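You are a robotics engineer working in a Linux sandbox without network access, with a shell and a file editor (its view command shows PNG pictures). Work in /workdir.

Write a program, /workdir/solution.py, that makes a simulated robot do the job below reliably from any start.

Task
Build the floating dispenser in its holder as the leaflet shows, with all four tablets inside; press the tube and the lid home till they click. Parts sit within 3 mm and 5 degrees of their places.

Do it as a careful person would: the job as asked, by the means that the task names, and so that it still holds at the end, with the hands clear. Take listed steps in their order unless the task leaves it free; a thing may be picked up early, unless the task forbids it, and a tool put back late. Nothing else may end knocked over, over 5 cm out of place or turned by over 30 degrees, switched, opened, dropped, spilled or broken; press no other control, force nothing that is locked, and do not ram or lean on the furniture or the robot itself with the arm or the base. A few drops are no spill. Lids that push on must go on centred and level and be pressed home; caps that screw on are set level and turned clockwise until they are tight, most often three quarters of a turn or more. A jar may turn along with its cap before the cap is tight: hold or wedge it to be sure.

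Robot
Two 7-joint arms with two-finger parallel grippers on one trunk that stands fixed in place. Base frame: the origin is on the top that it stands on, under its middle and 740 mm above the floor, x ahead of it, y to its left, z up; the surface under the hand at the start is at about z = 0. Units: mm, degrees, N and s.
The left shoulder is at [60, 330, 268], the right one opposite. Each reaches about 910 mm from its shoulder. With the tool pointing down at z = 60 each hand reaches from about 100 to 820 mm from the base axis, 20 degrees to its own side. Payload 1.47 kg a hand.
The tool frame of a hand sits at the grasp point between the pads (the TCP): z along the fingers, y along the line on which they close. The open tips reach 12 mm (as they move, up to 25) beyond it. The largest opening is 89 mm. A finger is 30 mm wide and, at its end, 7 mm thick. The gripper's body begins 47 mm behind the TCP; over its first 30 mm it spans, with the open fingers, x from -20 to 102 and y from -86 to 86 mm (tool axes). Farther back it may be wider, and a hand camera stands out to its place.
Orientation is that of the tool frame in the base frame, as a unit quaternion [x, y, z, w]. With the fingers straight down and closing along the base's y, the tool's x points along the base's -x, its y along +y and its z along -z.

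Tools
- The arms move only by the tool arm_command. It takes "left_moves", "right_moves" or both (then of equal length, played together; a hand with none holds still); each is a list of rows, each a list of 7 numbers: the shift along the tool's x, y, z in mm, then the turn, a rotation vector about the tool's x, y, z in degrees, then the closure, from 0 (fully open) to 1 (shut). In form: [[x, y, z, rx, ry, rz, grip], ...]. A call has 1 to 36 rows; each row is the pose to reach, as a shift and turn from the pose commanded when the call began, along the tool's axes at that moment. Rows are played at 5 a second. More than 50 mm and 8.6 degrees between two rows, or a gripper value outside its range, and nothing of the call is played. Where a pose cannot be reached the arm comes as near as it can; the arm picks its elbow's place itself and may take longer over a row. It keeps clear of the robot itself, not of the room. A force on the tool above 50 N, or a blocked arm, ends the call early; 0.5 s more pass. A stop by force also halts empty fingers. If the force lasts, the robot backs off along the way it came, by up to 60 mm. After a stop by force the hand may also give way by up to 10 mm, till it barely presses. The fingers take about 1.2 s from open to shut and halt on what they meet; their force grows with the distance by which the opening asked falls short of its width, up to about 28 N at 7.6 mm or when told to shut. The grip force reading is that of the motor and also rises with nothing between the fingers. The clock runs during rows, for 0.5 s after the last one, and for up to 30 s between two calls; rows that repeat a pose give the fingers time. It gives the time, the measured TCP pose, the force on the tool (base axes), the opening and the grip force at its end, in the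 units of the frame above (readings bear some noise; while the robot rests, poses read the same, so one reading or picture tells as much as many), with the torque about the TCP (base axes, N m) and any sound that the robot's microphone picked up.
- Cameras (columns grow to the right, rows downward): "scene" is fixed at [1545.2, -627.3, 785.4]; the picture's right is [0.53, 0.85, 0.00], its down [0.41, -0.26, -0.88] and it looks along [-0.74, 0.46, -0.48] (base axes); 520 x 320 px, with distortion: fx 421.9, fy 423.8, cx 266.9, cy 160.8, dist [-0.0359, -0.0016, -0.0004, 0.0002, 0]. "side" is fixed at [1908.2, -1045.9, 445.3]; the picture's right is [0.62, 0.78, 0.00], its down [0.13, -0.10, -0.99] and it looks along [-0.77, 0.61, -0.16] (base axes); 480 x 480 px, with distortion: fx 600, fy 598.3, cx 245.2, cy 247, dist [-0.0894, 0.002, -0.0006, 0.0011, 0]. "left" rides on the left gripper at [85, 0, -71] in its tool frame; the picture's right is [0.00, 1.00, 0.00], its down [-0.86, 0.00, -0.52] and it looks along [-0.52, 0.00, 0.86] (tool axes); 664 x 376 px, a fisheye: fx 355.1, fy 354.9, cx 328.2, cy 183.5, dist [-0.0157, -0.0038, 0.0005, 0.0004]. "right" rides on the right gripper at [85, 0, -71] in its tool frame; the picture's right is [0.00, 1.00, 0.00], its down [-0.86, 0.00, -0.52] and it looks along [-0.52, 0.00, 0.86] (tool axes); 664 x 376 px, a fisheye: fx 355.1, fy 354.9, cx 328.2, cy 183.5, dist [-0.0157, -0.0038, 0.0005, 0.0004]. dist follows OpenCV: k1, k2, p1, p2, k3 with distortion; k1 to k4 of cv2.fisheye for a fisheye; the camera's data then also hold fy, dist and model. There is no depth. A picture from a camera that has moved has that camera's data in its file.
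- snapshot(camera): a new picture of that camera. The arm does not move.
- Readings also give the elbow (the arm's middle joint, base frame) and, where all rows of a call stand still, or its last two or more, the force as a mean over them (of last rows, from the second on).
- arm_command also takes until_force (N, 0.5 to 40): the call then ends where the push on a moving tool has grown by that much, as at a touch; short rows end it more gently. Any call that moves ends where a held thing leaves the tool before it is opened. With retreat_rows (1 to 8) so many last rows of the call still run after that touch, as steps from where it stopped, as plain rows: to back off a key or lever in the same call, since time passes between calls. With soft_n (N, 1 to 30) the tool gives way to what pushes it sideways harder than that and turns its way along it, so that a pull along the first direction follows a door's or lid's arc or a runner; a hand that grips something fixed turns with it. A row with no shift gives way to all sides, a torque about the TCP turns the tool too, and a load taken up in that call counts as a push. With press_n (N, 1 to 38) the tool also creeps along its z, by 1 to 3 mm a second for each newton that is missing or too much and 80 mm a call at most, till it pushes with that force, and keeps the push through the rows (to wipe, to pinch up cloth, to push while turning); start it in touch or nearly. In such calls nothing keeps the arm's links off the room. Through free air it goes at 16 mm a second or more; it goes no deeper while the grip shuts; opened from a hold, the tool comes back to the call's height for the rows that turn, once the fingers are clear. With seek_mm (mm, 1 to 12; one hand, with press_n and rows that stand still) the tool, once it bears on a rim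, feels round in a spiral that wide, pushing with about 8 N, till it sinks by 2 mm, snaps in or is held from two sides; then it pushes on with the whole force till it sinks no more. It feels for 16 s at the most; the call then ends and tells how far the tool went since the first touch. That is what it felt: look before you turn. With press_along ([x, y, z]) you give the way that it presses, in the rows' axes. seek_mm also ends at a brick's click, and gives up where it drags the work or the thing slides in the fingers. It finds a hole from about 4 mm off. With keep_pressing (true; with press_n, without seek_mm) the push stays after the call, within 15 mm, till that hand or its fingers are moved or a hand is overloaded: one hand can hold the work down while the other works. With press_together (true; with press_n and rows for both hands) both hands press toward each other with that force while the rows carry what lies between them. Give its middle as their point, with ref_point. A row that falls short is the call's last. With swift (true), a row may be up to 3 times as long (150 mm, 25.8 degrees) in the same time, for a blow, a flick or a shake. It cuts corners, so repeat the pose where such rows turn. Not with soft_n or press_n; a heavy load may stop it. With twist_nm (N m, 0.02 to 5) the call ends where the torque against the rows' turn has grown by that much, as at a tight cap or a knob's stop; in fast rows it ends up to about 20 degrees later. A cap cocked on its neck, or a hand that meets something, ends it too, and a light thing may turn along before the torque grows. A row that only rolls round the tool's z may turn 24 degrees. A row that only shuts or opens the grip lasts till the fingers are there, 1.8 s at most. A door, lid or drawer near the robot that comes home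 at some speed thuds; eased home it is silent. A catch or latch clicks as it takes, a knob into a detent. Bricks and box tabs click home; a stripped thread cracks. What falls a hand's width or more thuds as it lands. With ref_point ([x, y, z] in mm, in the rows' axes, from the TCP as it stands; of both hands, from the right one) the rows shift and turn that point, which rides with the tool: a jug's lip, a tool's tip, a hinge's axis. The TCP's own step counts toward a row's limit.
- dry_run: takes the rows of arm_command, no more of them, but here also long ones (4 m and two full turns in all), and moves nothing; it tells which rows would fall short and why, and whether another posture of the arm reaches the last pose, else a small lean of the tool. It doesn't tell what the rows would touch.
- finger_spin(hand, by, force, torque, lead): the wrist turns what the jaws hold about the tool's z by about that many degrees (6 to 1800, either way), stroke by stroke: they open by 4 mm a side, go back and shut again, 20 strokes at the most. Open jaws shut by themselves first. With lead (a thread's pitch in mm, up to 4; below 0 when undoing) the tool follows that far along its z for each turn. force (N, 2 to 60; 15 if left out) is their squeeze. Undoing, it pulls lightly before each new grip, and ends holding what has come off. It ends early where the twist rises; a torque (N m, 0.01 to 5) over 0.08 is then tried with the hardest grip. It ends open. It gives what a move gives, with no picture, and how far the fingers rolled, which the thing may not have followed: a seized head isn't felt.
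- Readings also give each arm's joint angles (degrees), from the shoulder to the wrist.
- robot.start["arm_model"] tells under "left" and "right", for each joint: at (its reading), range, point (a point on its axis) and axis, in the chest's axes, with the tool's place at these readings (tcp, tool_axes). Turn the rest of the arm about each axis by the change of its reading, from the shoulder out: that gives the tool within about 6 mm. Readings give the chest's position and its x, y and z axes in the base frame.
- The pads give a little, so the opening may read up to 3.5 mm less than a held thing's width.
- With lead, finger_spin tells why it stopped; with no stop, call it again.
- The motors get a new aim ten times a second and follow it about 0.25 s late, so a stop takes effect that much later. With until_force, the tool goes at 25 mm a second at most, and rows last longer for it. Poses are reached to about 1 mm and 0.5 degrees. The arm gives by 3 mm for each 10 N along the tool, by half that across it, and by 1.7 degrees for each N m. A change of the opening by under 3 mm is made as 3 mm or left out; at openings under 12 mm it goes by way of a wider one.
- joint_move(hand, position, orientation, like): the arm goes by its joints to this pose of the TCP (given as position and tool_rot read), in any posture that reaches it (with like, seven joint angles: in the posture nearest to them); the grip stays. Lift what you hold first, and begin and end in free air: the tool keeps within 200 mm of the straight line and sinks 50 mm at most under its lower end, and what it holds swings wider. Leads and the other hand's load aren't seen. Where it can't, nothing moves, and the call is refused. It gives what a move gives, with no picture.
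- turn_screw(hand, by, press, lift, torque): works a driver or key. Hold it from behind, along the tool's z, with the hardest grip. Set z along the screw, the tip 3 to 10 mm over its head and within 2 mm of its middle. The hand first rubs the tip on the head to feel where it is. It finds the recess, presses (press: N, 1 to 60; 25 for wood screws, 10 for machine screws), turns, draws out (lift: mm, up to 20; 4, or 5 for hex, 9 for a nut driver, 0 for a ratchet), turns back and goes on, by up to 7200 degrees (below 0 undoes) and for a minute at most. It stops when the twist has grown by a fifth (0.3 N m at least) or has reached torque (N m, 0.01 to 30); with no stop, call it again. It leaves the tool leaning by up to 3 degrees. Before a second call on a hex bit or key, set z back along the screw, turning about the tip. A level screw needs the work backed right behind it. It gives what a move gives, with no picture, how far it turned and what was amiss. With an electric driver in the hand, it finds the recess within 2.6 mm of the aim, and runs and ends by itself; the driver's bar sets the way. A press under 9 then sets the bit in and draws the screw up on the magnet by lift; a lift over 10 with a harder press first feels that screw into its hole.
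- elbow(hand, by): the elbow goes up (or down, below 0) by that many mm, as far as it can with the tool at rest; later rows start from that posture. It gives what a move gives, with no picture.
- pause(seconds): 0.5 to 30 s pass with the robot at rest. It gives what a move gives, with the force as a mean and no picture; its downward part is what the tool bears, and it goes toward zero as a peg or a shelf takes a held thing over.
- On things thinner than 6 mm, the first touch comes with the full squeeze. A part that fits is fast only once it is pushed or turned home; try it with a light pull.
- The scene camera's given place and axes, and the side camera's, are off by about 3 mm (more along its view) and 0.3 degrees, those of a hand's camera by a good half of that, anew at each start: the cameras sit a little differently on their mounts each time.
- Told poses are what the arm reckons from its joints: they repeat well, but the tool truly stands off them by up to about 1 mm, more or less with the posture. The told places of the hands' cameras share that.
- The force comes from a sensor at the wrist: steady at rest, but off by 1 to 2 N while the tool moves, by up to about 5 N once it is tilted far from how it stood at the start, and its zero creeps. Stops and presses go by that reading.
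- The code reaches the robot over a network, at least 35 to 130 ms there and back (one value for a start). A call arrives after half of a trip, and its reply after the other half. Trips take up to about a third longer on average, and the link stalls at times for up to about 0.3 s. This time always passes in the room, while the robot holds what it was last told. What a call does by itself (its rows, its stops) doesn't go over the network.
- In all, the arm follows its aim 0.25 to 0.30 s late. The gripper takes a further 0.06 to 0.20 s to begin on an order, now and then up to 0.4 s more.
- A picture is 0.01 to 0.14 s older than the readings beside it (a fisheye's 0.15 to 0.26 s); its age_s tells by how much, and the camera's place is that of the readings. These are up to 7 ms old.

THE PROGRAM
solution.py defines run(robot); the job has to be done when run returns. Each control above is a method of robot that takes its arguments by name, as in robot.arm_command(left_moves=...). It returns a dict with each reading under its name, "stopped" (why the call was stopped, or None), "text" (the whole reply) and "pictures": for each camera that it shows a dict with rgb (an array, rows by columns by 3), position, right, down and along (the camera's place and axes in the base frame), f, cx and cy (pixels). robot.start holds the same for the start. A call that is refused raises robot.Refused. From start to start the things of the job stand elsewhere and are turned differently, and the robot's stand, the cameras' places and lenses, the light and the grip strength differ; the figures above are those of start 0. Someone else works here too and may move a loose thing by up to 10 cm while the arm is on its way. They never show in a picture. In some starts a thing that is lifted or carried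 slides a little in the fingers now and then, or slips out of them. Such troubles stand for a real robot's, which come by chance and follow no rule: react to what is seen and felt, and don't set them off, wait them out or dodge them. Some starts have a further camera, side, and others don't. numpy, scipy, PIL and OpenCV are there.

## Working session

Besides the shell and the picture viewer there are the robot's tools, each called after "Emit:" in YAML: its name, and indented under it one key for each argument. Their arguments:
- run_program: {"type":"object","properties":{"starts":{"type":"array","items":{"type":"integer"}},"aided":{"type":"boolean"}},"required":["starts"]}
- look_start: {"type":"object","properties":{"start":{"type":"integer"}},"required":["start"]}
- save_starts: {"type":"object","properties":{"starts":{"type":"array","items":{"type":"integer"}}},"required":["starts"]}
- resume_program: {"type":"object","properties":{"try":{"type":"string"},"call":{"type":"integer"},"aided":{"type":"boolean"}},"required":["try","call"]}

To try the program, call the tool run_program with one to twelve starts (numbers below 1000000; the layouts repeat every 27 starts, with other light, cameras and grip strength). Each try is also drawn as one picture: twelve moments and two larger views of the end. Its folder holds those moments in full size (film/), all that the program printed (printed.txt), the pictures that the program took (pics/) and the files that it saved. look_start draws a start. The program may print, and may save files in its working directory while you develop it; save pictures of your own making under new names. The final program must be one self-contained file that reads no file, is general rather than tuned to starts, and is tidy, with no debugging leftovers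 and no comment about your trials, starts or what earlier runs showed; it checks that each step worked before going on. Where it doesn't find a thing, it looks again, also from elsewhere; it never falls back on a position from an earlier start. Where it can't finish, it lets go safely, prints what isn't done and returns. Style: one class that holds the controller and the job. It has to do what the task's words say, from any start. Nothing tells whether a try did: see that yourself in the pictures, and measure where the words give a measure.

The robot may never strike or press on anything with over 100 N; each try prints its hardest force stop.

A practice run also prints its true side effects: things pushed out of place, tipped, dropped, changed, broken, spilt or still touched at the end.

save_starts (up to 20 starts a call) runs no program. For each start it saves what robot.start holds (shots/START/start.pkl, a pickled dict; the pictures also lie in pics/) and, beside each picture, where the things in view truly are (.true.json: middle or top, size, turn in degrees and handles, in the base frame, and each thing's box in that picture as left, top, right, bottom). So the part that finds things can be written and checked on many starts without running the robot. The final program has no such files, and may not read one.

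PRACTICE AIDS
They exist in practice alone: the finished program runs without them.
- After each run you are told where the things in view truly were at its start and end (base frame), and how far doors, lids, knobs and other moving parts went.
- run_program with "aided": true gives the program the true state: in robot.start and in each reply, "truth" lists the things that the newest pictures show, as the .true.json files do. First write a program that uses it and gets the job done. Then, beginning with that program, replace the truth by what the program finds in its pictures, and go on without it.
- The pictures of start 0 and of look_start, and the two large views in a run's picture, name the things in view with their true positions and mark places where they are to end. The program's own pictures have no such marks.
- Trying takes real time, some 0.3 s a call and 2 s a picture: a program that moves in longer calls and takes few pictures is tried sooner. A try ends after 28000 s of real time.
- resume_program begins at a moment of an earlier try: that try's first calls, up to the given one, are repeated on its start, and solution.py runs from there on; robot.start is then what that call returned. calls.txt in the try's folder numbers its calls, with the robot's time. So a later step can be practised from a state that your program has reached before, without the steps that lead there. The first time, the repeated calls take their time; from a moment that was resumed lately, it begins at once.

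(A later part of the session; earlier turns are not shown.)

View /workdir/dev/a.png

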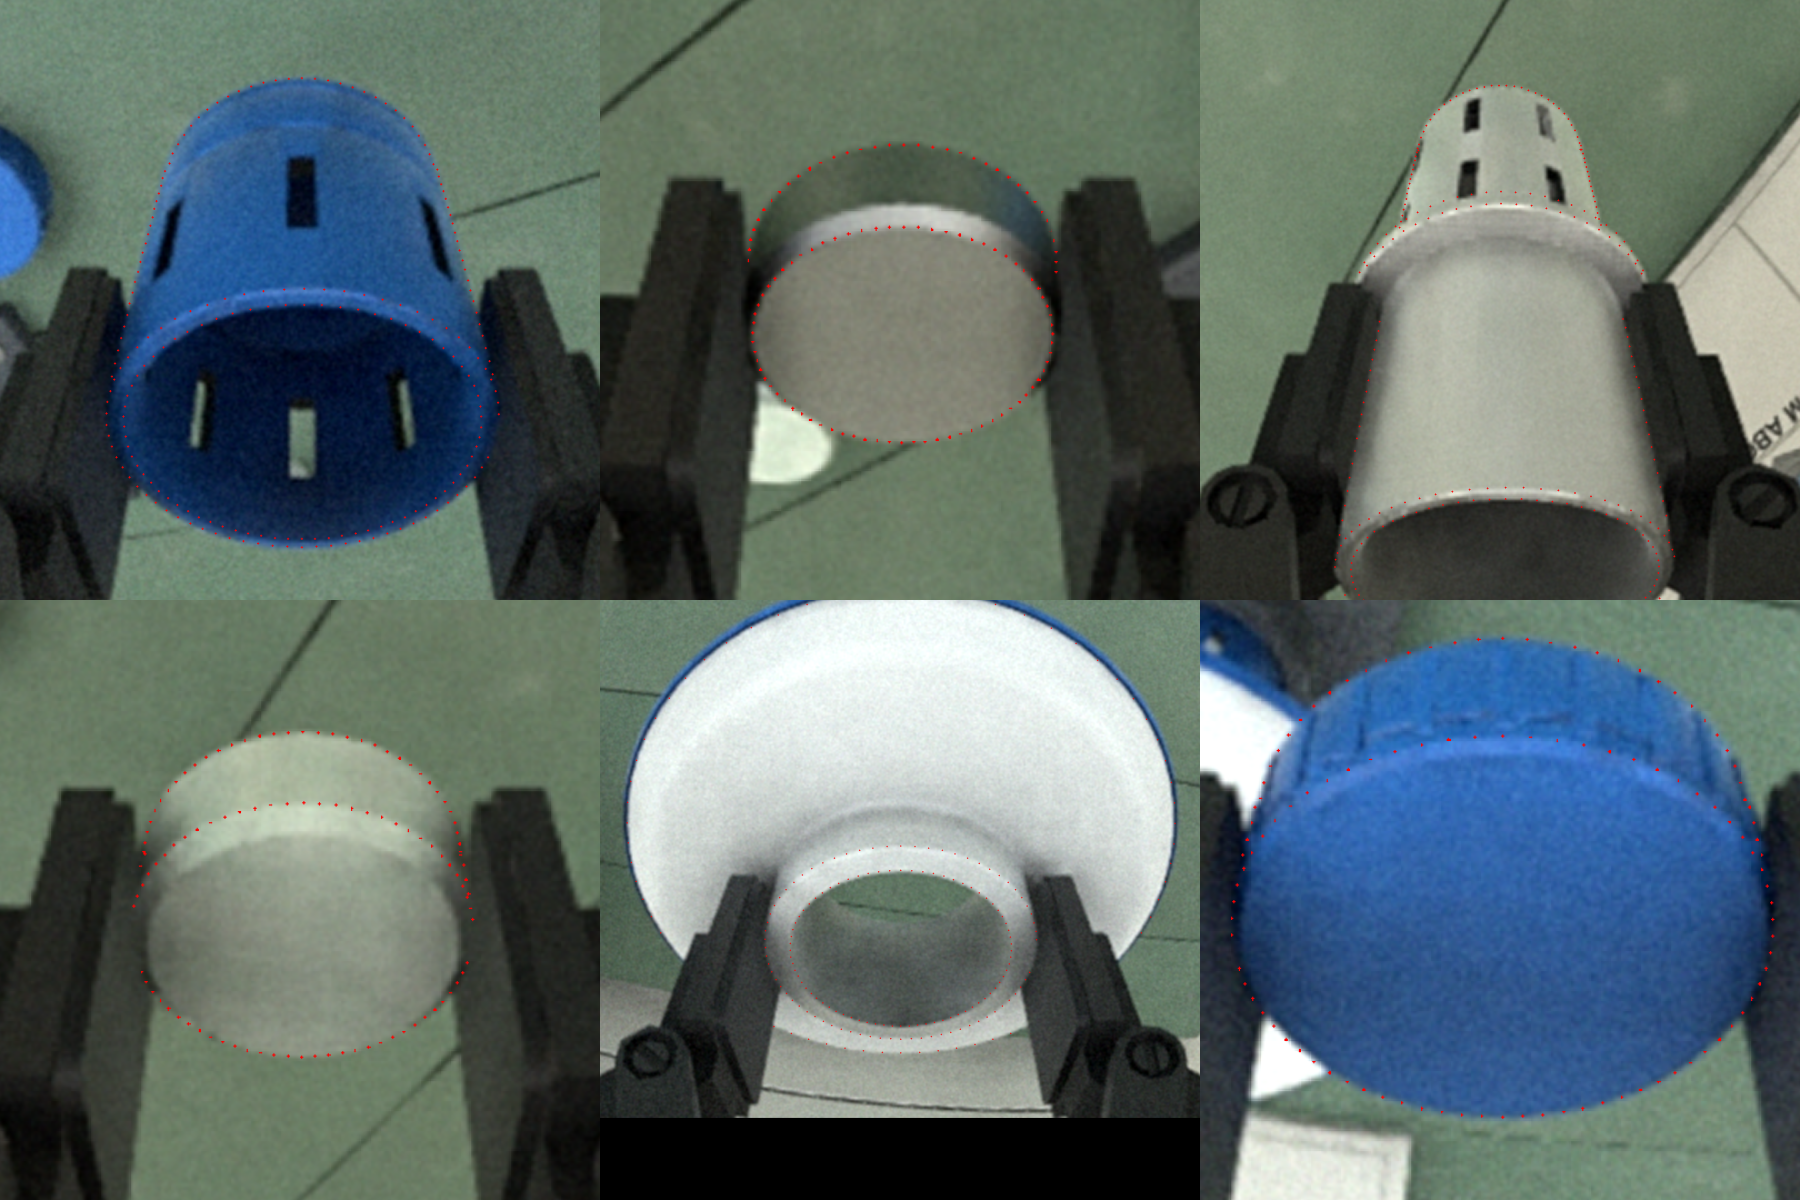

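```bash
cd /workdir; ls; ls src dev runs; cat src/10_head.py src/20_parts.py
```

```text
dev
pics
runs
shots
solution.py
src
start0
dev:
a.png
b.png
ba.py
base.py
cam.py
kin.py
lib.py
lst.py
meas.py
mount1_left.npy
mount1_right.npy
sheet.py
t1.py
truth.py

runs:
003_start1
004_start1
005_start1
006_start1
007_start1
008_start1
009_start1
010_start1
011_start1

src:
10_head.py
20_parts.py
30_vision.py
"""Builds the floating dispenser in its holder, in the leaflet's order: flow sleeve, ballast
weight, tablet tube (pressed home), four tablets, float, lid (pressed home).

Units are mm, degrees and N; positions are in the robot's base frame unless told otherwise.
"""
from types import SimpleNamespace

import cv2
import numpy as np
from scipy import ndimage
from scipy.optimize import least_squares
from scipy.spatial.transform import Rotation

# ------------------------------------------------------------------------------------------
# The robot
# ------------------------------------------------------------------------------------------
HANDS = ("left", "right")
SIDE = {"left": 1, "right": -1}
OTHER = {"left": "right", "right": "left"}
UP = np.array([0.0, 0.0, 1.0])
TOOL_DOWN = np.diag([-1.0, 1.0, -1.0])
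FULL_OPENING = 89.0
CAMERA_PLACE = np.array([85.0, 0.0, -71.0])
CAMERA_PITCH = 31.1


def turn(vector):
    """Rotation matrix of a rotation vector in degrees."""
    return Rotation.from_rotvec(vector, degrees=True).as_matrix()


def turn_between(first, second):
    """Rotation vector, in the base frame, that takes one orientation to another."""
    return Rotation.from_matrix(second @ first.T).as_rotvec(degrees=True)


def unit(vector):
    return vector / (np.linalg.norm(vector, axis=-1, keepdims=True) + 1e-12)


def wrap(angle):
    return (angle + 180.0) % 360.0 - 180.0


def heading(vector):
    return np.degrees(np.arctan2(vector[1], vector[0]))


def level(angle):
    """Horizontal unit vector with the given heading."""
    return np.array([np.cos(np.radians(angle)), np.sin(np.radians(angle)), 0.0])


def slant(axis):
    """Angle between a unit vector and the vertical."""
    return np.degrees(np.arccos(np.clip(axis[2], -1.0, 1.0)))


def attitude(yaw, tilt=0.0):
    """Tool orientation whose camera faces `yaw` and whose fingers lean by `tilt` that way."""
    return turn([0, 0, yaw]) @ turn([0, -tilt, 0]) @ TOOL_DOWN


def yaw_and_tilt(rot):
    yaw = heading(rot[:, 1]) - 90.0
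    return yaw, np.degrees(np.arctan2(rot[:, 2] @ level(yaw), -rot[2, 2]))


def frame_along(axis):
    """Any orientation whose z is the given axis."""
    first = unit(np.cross([0.0, 1.0, 0.0] if abs(axis[1]) < 0.9 else [1.0, 0.0, 0.0], axis))
    return np.column_stack([first, np.cross(axis, first), axis])


def tip_reach(opening):
    """How far the finger tips stand beyond the TCP; the fingers swing on 55 mm links."""
    return np.sqrt(55.0 ** 2 - (opening / 2 - 9.0) ** 2) - 30.0


# ------------------------------------------------------------------------------------------
# The parts
# ------------------------------------------------------------------------------------------
def round_part(colour, section, rims, walls, outline, **more):
    """A body of revolution. `section` is its (radius, height) polygon, `rims` are the circles
    that show as edges, `walls` its cylinders (radius, from, to) and `outline` the circles that
    bound its patch of colour. Heights are kept from the part's middle."""
    section = np.array(section, float)
    radius, height = section.max(0)
    solid = np.zeros((int(height * 4) + 9, int(radius * 4) + 9), np.uint8)
    cv2.fillPoly(solid, [np.round(section * 4 + [0, 4]).astype(np.int32)], 1)
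    solid = cv2.erode(solid, np.ones((5, 5), np.uint8))
    middle = np.array([0.0, height / 2])
    return SimpleNamespace(
        colour=colour, radius=radius, height=height, solid=solid,
        rims=np.array(rims, float) - middle, outline=np.array(outline, float) - middle,
        walls=np.array(walls, float).reshape(-1, 3) - [0.0, height / 2, height / 2], **more)


# width: where it is gripped; grip: height of the finger tips over its foot;
# seat: height of its foot in the finished dispenser.
PARTS = {
    "sleeve": round_part(
        "blue",
        [(0, 0), (25, 0), (26, 1), (26, 58), (23.5, 58), (23.5, 18), (18, 18), (18, 4), (0, 4)],
        rims=[(25.8, 58), (23.5, 58), (25.6, 0.6)], walls=[(26, 2, 56)],
        outline=[(25.6, 0.5), (26, 58)], width=52.0, grip=36.0, seat=12.0),
    "ballast": round_part(
        "pale", [(0, 0), (15.5, 0), (17, 1.5), (17, 11.5), (15.5, 13), (0, 13)],
        rims=[(15.4, 13), (17, 1.5)], walls=[],
        outline=[(15.5, 13), (16.8, 11.5)], width=34.0, grip=4.0, seat=16.5),
    "tube": round_part(
        "pale",
        [(0, 0), (20.5, 0), (22.2, 2), (22.2, 69.5), (28, 69.5), (28, 73.5), (22.2, 73.5),
         (22.2, 125), (20.1, 125), (20.1, 3.5), (0, 3.5)],
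        rims=[(22.2, 125), (20.1, 125), (28, 73.5), (28, 69.5), (22, 1.5)],
        walls=[(22.2, 4, 68), (22.2, 76, 123)],
        outline=[(21.5, 0.5), (28, 69.5), (28, 73.5), (22.2, 125)], width=44.4, grip=76.0, seat=30.5),
    "tablet": round_part(
        "pale", [(0, 0), (16.5, 0), (18, 1.5), (18, 14.5), (16.5, 16), (0, 16)],
        rims=[(18, 14.5), (18, 1.5)], walls=[(18, 4, 12)],
        outline=[(17.5, 2), (18, 14.5), (16.5, 16)], width=36.0, grip=7.0, seat=34.0),
    "float": round_part(
        "pale",
        [(22.5, 0), (50, 0), (68.4, 9), (68.4, 14), (60, 19), (27.8, 25), (27.8, 38), (22.5, 38)],
        rims=[(27.7, 37.7), (22.5, 37.7), (67.6, 14)], walls=[],
        outline=[(67.4, 14), (27.8, 38)], width=55.6, grip=27.0, seat=104.0),
    "lid": round_part(
        "blue", [(22.7, 0), (26.4, 0), (26.4, 16), (25.4, 17), (0, 17), (0, 13), (22.7, 13)],
        rims=[(26.2, 16.4), (26.2, 0.5), (22.7, 0)], walls=[(26.4, 4, 13)],
        outline=[(26.3, 0.5), (26.3, 16.4)], width=52.8, grip=5.0, seat=142.5),
}
BUILD_ORDER = ("sleeve", "ballast", "tube", "tablet", "tablet", "tablet", "tablet", "float", "lid")
TUBE_REST_SLANT = 85.0
TUBE_REST_HEIGHT = 27.3

PLATE_HALF, PLATE_TOP = 55.0, 12.0
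BOLT_OFFSET, BOLT_TOP = 42.9, 14.5
SOCKET_RADIUS, SOCKET_TOP = 33.5, 34.0
LEAFLET_HALF, LEAFLET_DEPTH, LEAFLET_TOP, LEAFLET_LEAN = 210.0, 193.0, 265.0, 27.0


def thing(kind, centre, axis=UP, **more):
    return SimpleNamespace(kind=kind, centre=np.array(centre, float), axis=np.array(axis, float), **more)


def circles(radii_and_heights, count):
    """Points and tangents on circles round the z axis."""
    angle = np.linspace(0, 2 * np.pi, count, endpoint=False)
    radius, height = np.asarray(radii_and_heights, float).T[:, :, None]
    points = np.stack([radius * np.cos(angle), radius * np.sin(angle), height + 0 * angle], -1)
    tangents = np.broadcast_to(np.stack([-np.sin(angle), np.cos(angle), 0 * angle], -1), points.shape)
    return points.reshape(-1, 3), tangents.reshape(-1, 3)


def visible_edges(shape, centre, axis, eye):
    """Points and tangents on those edges of a part that can be seen from `eye`."""
    frame = frame_along(axis)
    eye = (eye - centre) @ frame
    points, tangents = ([each] for each in circles(shape.rims, 72))
    for radius, low, high in shape.walls:
        away = np.hypot(eye[0], eye[1])
        if away > 1.2 * radius:
            heights = np.arange(low, high, 2.5)
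            for side in (-1, 1):
                foot = radius * level(heading(eye) + side * np.degrees(np.arccos(radius / away)))
                points.append(foot + heights[:, None] * UP)
                tangents.append(np.tile(UP, (len(heights), 1)))
    points, tangents = np.vstack(points), np.vstack(tangents)
    steps = np.arange(0.5, np.hypot(2 * shape.radius, shape.height), 1.0)
    sight = points[:, None] + unit(eye - points)[:, None] * steps[:, None]
    rows = np.clip((sight[..., 2] + shape.height / 2) * 4 + 4.5, 0, shape.solid.shape[0] - 1)
    columns = np.minimum(np.hypot(sight[..., 0], sight[..., 1]) * 4 + 0.5, shape.solid.shape[1] - 1)
    seen = ~shape.solid[rows.astype(int), columns.astype(int)].any(1)
    return points[seen] @ frame.T + centre, tangents[seen] @ frame.T


def bolt_places(holder):
    """The four bolt heads of a holder given as (x, y, yaw)."""
    return np.array([[holder[0], holder[1], BOLT_TOP] + np.sqrt(2) * BOLT_OFFSET * level(holder[2] + angle)
                     for angle in (45, 135, 225, 315)])
```

```bash
cd /workdir; cat src/30_vision.py; cat dev/lib.py dev/t1.py dev/truth.py
```

```text
# ------------------------------------------------------------------------------------------
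# Cameras
# ------------------------------------------------------------------------------------------
def make_view(picture, opening=None):
    """A picture with its camera. For a hand camera, `opening` is that of the fingers."""
    left, _, right = np.linalg.svd(np.array([picture["right"], picture["down"], picture["along"]], float))
    view = SimpleNamespace(
        rgb=np.asarray(picture["rgb"])[..., :3].astype(np.float32), pos=np.array(picture["position"], float),
        rot=left @ right, focal=np.array([picture["f"], picture.get("fy", picture["f"])], float),
        middle=np.array([picture["cx"], picture["cy"]], float), fisheye=picture.get("model") == "fisheye",
        dist=np.array(picture.get("dist", [0.0] * 5), float), opening=opening, masks=None)
    view.smooth = cv2.GaussianBlur(view.rgb, (0, 0), 0.7)
    if opening is not None:
        sin, cos = np.sin(np.radians(CAMERA_PITCH)), np.cos(np.radians(CAMERA_PITCH))
        view.tool_rot = view.rot.T @ np.array([[0, 1, 0], [-cos, 0, -sin], [-sin, 0, cos]])
        view.tool_pos = view.pos - view.tool_rot @ CAMERA_PLACE
    return view


def remounted(view, mount):
    """The view with its camera shifted and turned by `mount` (six numbers, camera axes)."""
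    return SimpleNamespace(**{**vars(view), "pos": view.pos + mount[:3] @ view.rot, "rot": turn(mount[3:]) @ view.rot})


def distortion(view, value):
    square, k = value * value, view.dist
    if view.fisheye:
        return 1 + square * (k[0] + square * (k[1] + square * (k[2] + square * k[3])))
    return 1 + square * (k[0] + square * k[1])


def project(view, points):
    """Pixels of points; those far off the camera's axis land well outside the picture."""
    local = (np.asarray(points, float) - view.pos) @ view.rot.T
    across = np.hypot(local[..., 0], local[..., 1]) + 1e-9
    angle = np.arctan2(across, local[..., 2])
    spread = np.minimum(angle, 1.5) if view.fisheye else np.tan(np.minimum(angle, 1.0))
    return local[..., :2] * (spread * distortion(view, spread) / across)[..., None] * view.focal + view.middle


def sight_lines(view, pixels):
    offset = (np.asarray(pixels, float) - view.middle) / view.focal
    radius = np.hypot(offset[..., 0], offset[..., 1]) + 1e-9
    spread = radius
    for _ in range(5):
        spread = radius / distortion(view, spread)
    angle = spread if view.fisheye else np.arctan(spread)
    return np.concatenate([offset * (np.sin(angle) / radius)[..., None], np.cos(angle)[..., None]], -1) @ view.rot


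def at_height(view, pixels, height):
    """Where the sight lines of pixels meet a level plane."""
    lines = sight_lines(view, pixels)
    return view.pos + lines * ((height - view.pos[2]) / np.minimum(lines[..., 2], -1e-3))[..., None]


def in_picture(view, pixels, margin=0.0):
    size = np.array(view.rgb.shape[1::-1]) - 1
    return ((pixels >= margin) & (pixels <= size - margin)).all(-1)


def sample(image, pixels):
    """Values of an image at a two-dimensional array of pixels."""
    pixels = pixels.astype(np.float32)
    return cv2.remap(image, pixels[..., 0], pixels[..., 1], cv2.INTER_LINEAR)


def finger_boxes(opening):
    """The fingers and their links as boxes (low corner, high corner) in the tool frame."""
    tip, half = tip_reach(opening), opening / 2
    one = [((-15, half, tip - 20), (15, half + 7, tip)),
           ((-15, half, tip - 52), (15, half + 14, tip - 18)),
           ((-15, half + 2, tip - 75), (15, half + 30, tip - 40))]
    return np.array(one + [((low[0], -high[1], low[2]), (high[0], -low[1], high[2])) for low, high in one], float)


def behind_fingers(view, points, margin=0.0):
    """Which points the fingers hide from the hand's camera."""
    if view.opening is None:
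        return np.zeros(len(points), bool)
    eye = (view.pos - view.tool_pos) @ view.tool_rot
    lines = (points - view.pos) @ view.tool_rot + 1e-9
    boxes = finger_boxes(view.opening) + np.array([-margin, margin])[:, None]
    cuts = (boxes[:, :, None, :] - eye) / lines
    enter, leave = cuts.min(1).max(-1), cuts.max(1).min(-1)
    return ((enter < leave) & (enter > 0) & (enter < 1)).any(0)


def colour_masks(view):
    """Sorts the pixels into table, blue, pale and dark by how they differ from the table's green."""
    if view.masks is None:
        logs = np.log(cv2.GaussianBlur(view.rgb, (0, 0), 1.3) + 4)
        green = 2 * logs[..., 1] - logs[..., 0] - logs[..., 2]
        blue = logs[..., 2] - logs[..., 1]
        light = np.log(view.smooth.mean(-1) + 4)
        usable = (blue < 0.05) & (light > 3.5)
        likely = usable & (green > np.percentile(green[usable], 85) - 0.1)
        strength = np.median(green[likely])
        green, blue, light = green - strength, blue - np.median(blue[likely]), light - np.median(light[likely])
        is_blue = (blue > 0.33) & (logs[..., 2] - logs[..., 0] > 0.3)
        is_table = (green > -0.4 * strength) & (light < 0.38) & ~is_blue
        rest = ~is_table & ~is_blue
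        free = np.ones(light.shape, bool)
        if view.opening is not None:
            grid = np.stack(np.meshgrid(np.arange(0, light.shape[1], 4), np.arange(0, light.shape[0], 4)), -1)
            hidden = behind_fingers(view, view.pos + 500 * sight_lines(view, grid).reshape(-1, 3), 2.0)
            free = ~np.kron(hidden.reshape(grid.shape[:2]), np.ones((4, 4), bool))[:light.shape[0], :light.shape[1]]
        view.masks = dict(table=is_table & free, blue=is_blue & free, pale=rest & (light > -0.05) & free,
                          dark=rest & (light <= -0.05) & free, free=free, green=green, light=light)
    return view.masks


# ------------------------------------------------------------------------------------------
# Measuring a part by its edges
# ------------------------------------------------------------------------------------------
def moved(part, twist):
    """The part shifted and turned about its middle by six numbers."""
    return thing(part.kind, part.centre + twist[:3], turn(twist[3:]) @ part.axis)


def edge_profiles(view, part, shape, twists, reach):
    """Edge strength across each visible edge of a part, and how far each twist shifts that edge."""
    points, tangents = visible_edges(shape, part.centre, part.axis, view.pos)
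    pixels = project(view, points)
    keep = in_picture(view, pixels, 3) & ~behind_fingers(view, points, 0.3)
    points, tangents, pixels = points[keep], tangents[keep], pixels[keep]
    offsets = np.arange(-reach, reach + 0.01, 0.5)
    if not len(points):
        return np.zeros((0, len(offsets))), np.zeros((0, len(twists)))
    along = unit(project(view, points + 0.1 * tangents) - pixels)
    normal = along[:, ::-1] * [1, -1]
    line = pixels[:, None] + normal[:, None] * offsets[:, None]
    colours = sum(sample(view.smooth, line + step * along[:, None]) for step in (-1.5, 0, 1.5)) / 3
    strength = np.linalg.norm(np.gradient(colours, 0.5, axis=1), axis=-1) * in_picture(view, line, 1)
    motions = twists[:, None, :3] + np.cross(np.radians(twists[:, None, 3:]), points - part.centre)
    shifts = ((project(view, points + 0.01 * motions) - pixels) * normal).sum(-1).T / 0.01
    return ndimage.gaussian_filter1d(strength, 0.8, axis=1), shifts


def fit_edges(views, part, twists, search=0, shape=None):
    """Fits a part's pose to the edges in some views. Each row of `twists` is one way in which it
    may be off, scaled to the expected size of that error; the first `search` of them are tried on
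    a grid before the fine fit. The result's `support` is the share of its edges that was found."""
    shape, twists = shape or PARTS[part.kind], np.array(twists, float)
    amounts = np.zeros(len(twists))

    def profiles(reach):
        found = [edge_profiles(view, moved(part, amounts @ twists), shape, twists, reach) for view in views]
        return np.vstack([each[0] for each in found]), np.vstack([each[1] for each in found])

    for span in (2.0, 0.6) if search else ():
        strength, shifts = profiles(30)
        strength = ndimage.gaussian_filter1d(strength / (strength + 8), span, axis=1)
        grid = np.stack(np.meshgrid(*[np.linspace(-span, span, 21 if search > 2 else 41)] * search), -1)
        grid = grid.reshape(-1, search)
        columns = np.clip(np.round(grid @ shifts[:, :search].T * 2).astype(int) + 60, 0, 120)
        amounts[:search] += grid[strength[np.arange(len(strength)), columns].sum(1).argmax()]
    support = 0.0
    for reach in (3.0, 2.0, 2.0, 2.0):
        strength, shifts = profiles(reach)
        if len(strength) < 12:
            break
        rows, peak = np.arange(len(strength)), strength.argmax(1)
        inner = np.clip(peak, 1, strength.shape[1] - 2)
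        before, top, after = (strength[rows, inner + step] for step in (-1, 0, 1))
        offset = (inner + np.clip((before - after) / (2 * (before - 2 * top + after) - 1e-6), -1, 1)) / 2 - reach
        weight = (peak == inner) * np.clip((top - 1.5) / 5, 0, 1)
        step = np.zeros(len(twists))
        for _ in range(4):
            error = offset - shifts @ step
            robust = weight / (1 + (error / 0.6) ** 2) ** 2 if step.any() else weight
            step = np.linalg.solve((shifts.T * robust) @ shifts + np.eye(len(twists)),
                                   (shifts.T * robust) @ offset - amounts)
        amounts += step
        support = np.mean((weight > 0.2) & (abs(offset - shifts @ step) < 1.0))
    result = moved(part, amounts @ twists)
    result.support = support
    return result


def twists_along(rot, *errors):
    """Rows for fit_edges from pairs (index of the shift or turn along the axes `rot`, its size)."""
    rows = np.zeros((len(errors), 6))
    for row, (index, size) in zip(rows, errors):
        row[index // 3 * 3:index // 3 * 3 + 3] = size * rot[:, index % 3]
    return rows


import glob,json,sys,os,pickle,time
for _f in sorted(glob.glob('/workdir/src/*.py')): exec(compile(open(_f).read(),_f,'exec'))
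np.set_printoptions(precision=2,suppress=True,linewidth=200)
def loadv(png,opening=None,mount=None):
    p=json.load(open(png[:-4]+'.json')); p['rgb']=cv2.imread(png)[...,::-1]
    v=make_view(p,opening); return v if mount is None else remounted(v,mount)
def draw(v,parts,half=None,scale=3,gain=1.5,shape=None):
    im=cv2.resize(np.clip(v.rgb[...,::-1]*gain,0,255).astype(np.uint8),None,fx=scale,fy=scale,interpolation=cv2.INTER_CUBIC)
    for p in parts:
        P,_=visible_edges(shape or PARTS[p.kind],p.centre,p.axis,v.pos); P=P[~behind_fingers(v,P,.3)]
        for u in (project(v,P)+.5)*scale-.5: cv2.circle(im,(int(round(u[0])),int(round(u[1]))),1,(0,0,255),-1)
    if half:
        u=np.clip((project(v,parts[0].centre)*scale).astype(int),0,[im.shape[1],im.shape[0]]); h=int(half*scale); im=cv2.copyMakeBorder(im,h,h,h,h,0)[u[1]:u[1]+2*h,u[0]:u[0]+2*h]
    return im
def tile(ims,cols,out='/workdir/dev/a.png',size=None):
    if size: ims=[cv2.resize(i,size,interpolation=cv2.INTER_AREA) for i in ims]
    ims=list(ims)+[0*ims[0]]*(-len(ims)%cols)
    cv2.imwrite(out,np.vstack([np.hstack(ims[i:i+cols]) for i in range(0,len(ims),cols)]))
exec(open('dev/lib.py').read())
M={h:np.load(f'dev/mount1_{h}.npy')[5:] for h in('left','right')}
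fs=[f for f in sorted(glob.glob('runs/011_start1/pics/*.png')) if '/000' not in f and 'scene' not in f]
ims=[]
def V(i,w): return loadv(fs[i],w,M[fs[i].split('_')[-1][:-4]])
for i,k,w in ((1,'sleeve',52),(2,'sleeve',52),(3,'sleeve',52),(8,'ballast',34),(9,'ballast',34),(10,'ballast',34),(23,'tube',44),(24,'tube',44),(25,'tube',44),(31,'tablet',36),(32,'tablet',36),(33,'tablet',36),(41,'tablet',36),(42,'tablet',36),(43,'tablet',36),(51,'float',56),(52,'float',56),(53,'float',56),(57,'lid',53),(58,'lid',53),(59,'lid',53)):
    v=V(i,w); S=PARTS[k]; R=v.tool_rot
    z=tip_reach(w)+S.grip-S.height/2
    t=time.time()
    p=fit_edges([v],thing(k,v.tool_pos+R[:,2]*z,-R[:,2]),twists_along(R,(0,3),(2,3),(4,5),(1,.7),(3,.5)),3)
    print(fs[i][-13:],k,(p.centre-v.tool_pos)@R-[0,0,z],np.degrees(p.axis@R)[:2],round(p.support,2),round(time.time()-t,2))
    if i in(2,9,24,32,52,58): ims.append(draw(v,[p],half={'float':190,'tube':150,'sleeve':130}.get(k,90)))
tile(ims,3,size=(600,600))
import json,glob,pickle,numpy as np
def truth(s):
    th={}
    for k in (s,s%27,s%27+27):
        for f in sorted(glob.glob(f'/workdir/shots/{k}/pics/*.true.json')):
            for t in json.load(open(f))['things']:
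                th[(t['name'],tuple(t['centre']))]=t
    return list(th.values())
def start(s): return pickle.load(open(f'/workdir/shots/{s}/start.pkl','rb'))
```

```bash
cd /workdir; cat dev/ba.py dev/kin.py dev/base.py; cat solution.py
```

```text
import sys,glob,copy; sys.path.insert(0,'dev')
from meas import *
from scipy.spatial.transform import Rotation as Rot
np.set_printoptions(precision=2,suppress=True,linewidth=200)
def moved(c,d):
    c=copy.copy(c); c.pos=c.pos+c.R.T@d[:3]; c.R=Rot.from_rotvec(np.radians(d[3:6])).as_matrix()@c.R; return c
def bolts(x,y,a,z,s=44):
    t=np.radians(a+45+90*np.arange(4)); return np.stack([x+s*2**.5*np.cos(t),y+s*2**.5*np.sin(t),z+0*t],1)
def centroid(c,P):
    u=c.proj(P); r=c.f[0]*9.5/np.linalg.norm(P-c.pos)
    g=c.rgb.astype(float).mean(-1)
    Y,X=np.mgrid[:376,:664]
    for _ in range(4):
        m=np.hypot(X-u[0],Y-u[1])<r*(1 if _<2 else .8)
        lo=np.percentile(g[m],25); hi=np.percentile(g[m],85); w=np.clip((g[m]-lo)/(hi-lo)*2.5-.5,0,1)
        u=np.array([w@X[m],w@Y[m]])/w.sum()
    return u
def calib(fs,x,y):
    C=[load(f) for f in fs]
    U=np.array([[centroid(c,P) for P in bolts(x,y,0,13)] for c in C])
    def res(v): return np.concatenate([(np.array([moved(c,v[5:]).proj(bolts(*v[:5])) for c in C])-U).ravel(),v[5:8]/2*.3,v[8:]/.2*.3])
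    r=least_squares(res,[x,y,0,13,44,0,0,0,0,0,0],loss='soft_l1',f_scale=.5)
    return C,r
if __name__=='__main__':
  for h in('right','left'):
    fs=[f for f in sorted(glob.glob(f'runs/007_start1/pics/*{h}.png')) if '/000' not in f]
    C,r=calib(fs,330,-57); v=r.x
    print(h,v); print(r.fun[:-6].reshape(-1,4,2).mean(1).T, r.fun[:-6].std())
    C=[moved(c,v[5:]) for c in C]
    pickle_ok=np.save(f'dev/mount1_{h}.npy',v)
    a=np.linspace(0,2*np.pi,180); rr=np.arange(20,40,.25)
    best=[]
    for z in np.arange(28,38,1.):
        pr=0
        for c in C[2::4]+C[3::4]:
            u=c.proj(np.stack([v[0]+rr[:,None]*np.cos(a),v[1]+rr[:,None]*np.sin(a),z+0*rr[:,None]*a],-1))
            pr=pr+map_coordinates(c.rgb.astype(float).mean(-1),[u[...,1],u[...,0]],order=1).mean(1)/6
        g=np.gradient(pr); print(z,rr[g.argmax()],round(g.max(),2),rr[g.argmin()],round(g.min(),2))
import numpy as np, pickle
from scipy.spatial.transform import Rotation as Rot
class Arm:
    def __init__(s,m,chest=(0,0,268.)):
        s.at=np.array(m['at']); s.lim=np.array(m['range']); s.pt=np.array(m['point'])+chest
        s.ax=np.array(m['axis']); s.ax/=np.linalg.norm(s.ax,axis=1)[:,None]
        s.tcp=np.array(m['tcp'])+chest; s.R=np.array(m['tool_axes']).T
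    def fk(s,q):
        R=np.eye(3); t=np.zeros(3); P=[]; A=[]
        for i in range(7):
            p=R@s.pt[i]+t; a=R@s.ax[i]; P.append(p); A.append(a)
            Q=Rot.from_rotvec(a*np.radians(q[i]-s.at[i])).as_matrix()
            R=Q@R; t=Q@(t-p)+p
        return R@s.tcp+t,R@s.R,np.array(P),np.array(A)
import numpy as np, time, pickle, os
from scipy.spatial.transform import Rotation as Rot

DOWN = np.array([[-1.,0,0],[0,1,0],[0,0,-1]])
def rz(a): return Rot.from_euler('z',a,degrees=True).as_matrix()
def ry(a): return Rot.from_euler('y',a,degrees=True).as_matrix()
def rx(a): return Rot.from_euler('x',a,degrees=True).as_matrix()
CAM=np.array([85.,0,-71])
def tip(w): return np.sqrt(55**2-(w/2-9)**2)-30
KNOWN=('clock','left','right','chest')
class Dev:
    def __init__(s, robot):
        s.r=robot; s.last=robot.start; s.grip={}
        for h in ('left','right'):
            s.grip[h]=1. if s.last[h+'_grasp_force']>5 else max(0,round(1-s.last[h+'_gripper_width']/89,2))
    def pose(s,h):
        return np.array(s.last[h+'_position'],float), Rot.from_quat(s.last[h+'_tool_rot']).as_matrix()
    def show(s,h,tag=''):
        l=s.last
        ex=[x for x in l['text'].split('\n') if not x.startswith(KNOWN)]
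        print(tag,'t',l['clock'],'p',l[h+'_position'],'F',l[h+'_wrist_force'],'w',l[h+'_gripper_width'],'gf',l[h+'_grasp_force'],ex or '')
    def move(s,h,p=None,R=None,g=None,step=40,astep=7.5,hold=0,**kw):
        p0,R0=s.pose(h)
        p=p0 if p is None else np.array(p,float); R=R0 if R is None else R
        if g is not None: s.grip[h]=g
        d=R0.T@(p-p0); w=Rot.from_matrix(R0.T@R).as_rotvec(degrees=True)
        n=max(1,int(np.ceil(max(np.linalg.norm(d)/step,np.linalg.norm(w)/astep))))
        assert n+hold<=36,n
        rows=[[*map(float,d*k/n),*map(float,w*k/n),s.grip[h]] for k in range(1,n+1)]
        rows+=[rows[-1]]*hold
        s.last=s.r.arm_command(**{h+'_moves':rows},**kw)
        return s.last
    def fine(s,h,p,R,**kw):
        s.move(h,p,R,hold=2,**kw)
        for k in range(3):
            e=s.pose(h)[0]-p
            if np.linalg.norm(e)<.3: break
            s.move(h,p,R,hold=1)
        print('   fine',k,np.round(s.pose(h)[0]-p,1))
    def snap(s,c):
        return s.r.snapshot(camera=c)
    def view(s,h,P,yaw,tilt,dist,off=0):
        R=rz(yaw)@ry(-tilt)@DOWN
        a=np.radians(31.1-off)
        al=R@np.array([-np.sin(a),0,np.cos(a)])
        p=np.array(P)-al*dist-R@CAM
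        s.move(h,p,R,hold=2)
        s.snap(h)
    def pick(s,h,xy,yaw,w,ztip,zup=150):
        R=rz(yaw)@DOWN
        z=ztip+tip(w)
        s.move(h,[*xy,max(zup,z+60)],R,g=max(0,1-(w+22)/89))
        s.fine(h,[*xy,z+30],R); s.snap(h)
        s.fine(h,[*xy,z],R,step=15)
        s.move(h,g=1,hold=2); s.show(h,'grip'); s.snap(h)
        s.move(h,[*xy,zup],R,step=25,hold=2); s.show(h,'lift'); s.snap(h)
import numpy as np, time, pickle, os
from scipy.spatial.transform import Rotation as Rot

DOWN = np.array([[-1.,0,0],[0,1,0],[0,0,-1]])
def rz(a): return Rot.from_euler('z',a,degrees=True).as_matrix()
def ry(a): return Rot.from_euler('y',a,degrees=True).as_matrix()
def rx(a): return Rot.from_euler('x',a,degrees=True).as_matrix()
CAM=np.array([85.,0,-71])
def tip(w): return np.sqrt(55**2-(w/2-9)**2)-30
KNOWN=('clock','left','right','chest')
class Dev:
    def __init__(s, robot):
        s.r=robot; s.last=robot.start; s.grip={}
        for h in ('left','right'):
            s.grip[h]=1. if s.last[h+'_grasp_force']>5 else max(0,round(1-s.last[h+'_gripper_width']/89,2))
    def pose(s,h):
        return np.array(s.last[h+'_position'],float), Rot.from_quat(s.last[h+'_tool_rot']).as_matrix()
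    def show(s,h,tag=''):
        l=s.last
        ex=[x for x in l['text'].split('\n') if not x.startswith(KNOWN)]
        print(tag,'t',l['clock'],'p',l[h+'_position'],'F',l[h+'_wrist_force'],'w',l[h+'_gripper_width'],'gf',l[h+'_grasp_force'],ex or '')
    def move(s,h,p=None,R=None,g=None,step=40,astep=7.5,hold=0,**kw):
        p0,R0=s.pose(h)
        p=p0 if p is None else np.array(p,float); R=R0 if R is None else R
        if g is not None: s.grip[h]=g
        d=R0.T@(p-p0); w=Rot.from_matrix(R0.T@R).as_rotvec(degrees=True)
        n=max(1,int(np.ceil(max(np.linalg.norm(d)/step,np.linalg.norm(w)/astep))))
        assert n+hold<=36,n
        rows=[[*map(float,d*k/n),*map(float,w*k/n),s.grip[h]] for k in range(1,n+1)]
        rows+=[rows[-1]]*hold
        s.last=s.r.arm_command(**{h+'_moves':rows},**kw)
        return s.last
    def fine(s,h,p,R,**kw):
        s.move(h,p,R,hold=2,**kw)
        for k in range(3):
            e=s.pose(h)[0]-p
            if np.linalg.norm(e)<.3: break
            s.move(h,p,R,hold=1)
        print('   fine',k,np.round(s.pose(h)[0]-p,1))
    def snap(s,c):
        return s.r.snapshot(camera=c)
    def view(s,h,P,yaw,tilt,dist,off=0):
        R=rz(yaw)@ry(-tilt)@DOWN
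        a=np.radians(31.1-off)
        al=R@np.array([-np.sin(a),0,np.cos(a)])
        p=np.array(P)-al*dist-R@CAM
        s.move(h,p,R,hold=2)
        s.snap(h)
    def pick(s,h,xy,yaw,w,ztip,zup=150):
        R=rz(yaw)@DOWN
        z=ztip+tip(w)
        s.move(h,[*xy,max(zup,z+60)],R,g=max(0,1-(w+22)/89))
        s.fine(h,[*xy,z+30],R); s.snap(h)
        s.fine(h,[*xy,z],R,step=15)
        s.move(h,g=1,hold=2); s.show(h,'grip'); s.snap(h)
        s.move(h,[*xy,zup],R,step=25,hold=2); s.show(h,'lift'); s.snap(h)
H=np.array([330.2,-49.5])
def part1(robot):
    d=Dev(robot)
    d.move('right',[400,-330,300])
    h='left'; R=rz(-20)@DOWN
    d.pick(h,[218.3,137],-20,52,38)
    d.move(h,[*H,130],R); d.fine(h,[*H,100],R); d.snap(h)
    d.move(h,[*H,55],R,step=5,until_force=6); d.show(h,'sleeve down'); d.snap(h)
    d.move(h,g=1-66/89,hold=2); d.show(h,'open'); 
    d.move(h,[*H,150],R,step=20)
    d.view(h,[*H,60],-20,0,170,10)
    d.move(h,[350,300,280],rz(10)@DOWN)
    h='right'; R=rz(-10)@DOWN
    d.move(h,[250,-100,200],R)
    d.view(h,[*H,60],0,0,170,10)
    d.move(h,[200,-60,180],rz(-40)@DOWN)
    d.pick(h,[160.7,-50.7],-40,34,4)
    d.move(h,[*H,130],R); d.fine(h,[*H,105],R); d.snap(h)
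    d.move(h,[*H,70],R,step=4,until_force=3); d.show(h,'ballast down'); d.snap(h)
    d.move(h,d.pose(h)[0]+[0,0,1.5],R,hold=1)
    d.move(h,g=1-42/89,hold=3); d.show(h,'open'); 
    d.move(h,[*H,150],R,step=20)
    d.view(h,[*H,60],0,-15,150,16)
    # tube
    a=np.array([np.cos(np.radians(91))*.996,np.sin(np.radians(91))*.996,.087]); c=np.array([435,-187,27.])
    d.move(h,[400,-130,220],rz(-130)@DOWN); R=rz(-269)@ry(45)@DOWN
    d.move(h,[420,-110,200],rz(-269)@DOWN,g=1-70/89)
    G=c+a*38; P=G-R[:,2]*8
    d.move(h,P-R[:,2]*70,R,hold=1); d.snap(h); d.fine(h,P,R,step=15); d.snap(h)
    d.move(h,g=1,hold=2); d.show(h,'tube grip'); d.snap(h)
    d.move(h,P+[0,0,140],R,step=25,hold=1); d.snap(h)
    R=rz(-269)@ry(-40)@DOWN
    d.move(h,P+[0,-20,140],R,hold=1); d.snap(h); d.show(h); print(d.last[h+'_joint angles']); d.snap('scene')
    d.move(h,P+[0,-20,50],R,step=5,until_force=4); d.show(h,'tube stand'); d.snap(h)
    S=d.pose(h)[0]+R[:,2]*8; print('stands at',S)
    d.move(h,g=1-70/89,hold=2); d.move(h,d.pose(h)[0]-R[:,2]*70+[0,0,30],R,step=20)
    d.move(h,[*S[:2],230],rz(-269)@DOWN)
    for y in(-269,-180,-90): d.view(h,[*S[:2],125],y,0,170,5)
    return d
def run(robot):
    d=part1(robot); H=np.array([330.3,-50.2])
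    h='right'; R=rz(-60)@DOWN
    d.pick(h,[434.6,-158.6],-60,45,76,zup=200)
    d.move(h,[*H,200],R); d.fine(h,[*H,176],R); d.snap(h)
    d.move(h,[*H,115],R,step=5,until_force=5); d.show(h,'tube down'); d.snap(h)
    for f in(16,20,25,30):
        d.move(h,hold=5,press_n=f); d.show(h,f'press {f}')
        if 'heard' in d.last['text']: break
    d.snap(h)
    d.move(h,g=1-60/89,hold=2); d.show(h,'open'); 
    d.move(h,[*H,230],R,step=20)
    H=np.array([330.2,-49.3])
    d.view(h,[*H,155],-60,0,170,5)
    d.view(h,[*H,155],-60,-15,150,16)
    def tab(h,xy,yaw,yaw2,off):
        R=rz(yaw2)@DOWN; G=H+off
        d.pick(h,xy,yaw,36,7,zup=210)
        d.move(h,[*G,210],R); d.fine(h,[*G,192],R); d.snap(h)
        d.move(h,[*G,170],R,step=3,until_force=3); d.show(h,'tab down')
        d.move(h,d.pose(h)[0]+[0,0,1],R,hold=1)
        d.move(h,g=1-43/89,hold=3); d.show(h,'open'); 
        d.move(h,[*H,215],R,step=20)
        d.view(h,[*H,155],yaw2,-15,150,16)
    d.move('right',[257,-175,230],rz(-60)@DOWN)
    tab('right',[257,-175],-60,-60,[0,0]); d.move('right',[257,-175,230],rz(-130)@DOWN); tab('right',[200,-272],-130,-60,[1,0])
    d.move('right',[380,-330,300],rz(-30)@DOWN)
    d.move('left',[400,57,250],rz(10)@DOWN)
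    tab('left',[400,57],10,10,[0,0]); tab('left',[395,154],10,10,[0,-1])
    h='left'; R=rz(10)@DOWN
    d.move(h,[450,150,260],R)
    d.pick(h,[521,243],10,55.4,27,zup=220)
    d.move(h,[*H,220],R); d.fine(h,[*H,210],R); d.snap(h)
    d.move(h,[*H,140],R,step=4,until_force=5); d.show(h,'float down'); d.snap(h)
    d.move(h,g=1-70/89,hold=2); d.show(h,'open'); 
    d.move(h,[*H,230],R,step=20)
    d.view(h,[*H,155],10,0,170,5)
    d.move(h,[230,19,230],R)
    d.pick(h,[230.4,19.4],10,53,5,zup=220)
    d.move(h,[*H,220],R); d.fine(h,[*H,192],R); d.snap(h)
    d.move(h,[*H,150],R,step=3,until_force=5); d.show(h,'lid down'); d.snap(h)
    for f in(10,14,18,22):
        d.move(h,hold=5,press_n=f); d.show(h,f'press {f}')
        if 'heard' in d.last['text']: break
    d.move(h,g=1-70/89,hold=2); d.show(h,'open'); 
    d.move(h,[*H,230],R,step=20)
    d.view(h,[*H,155],10,0,170,5); d.view(h,[*H,155],10,35,190,5)
```

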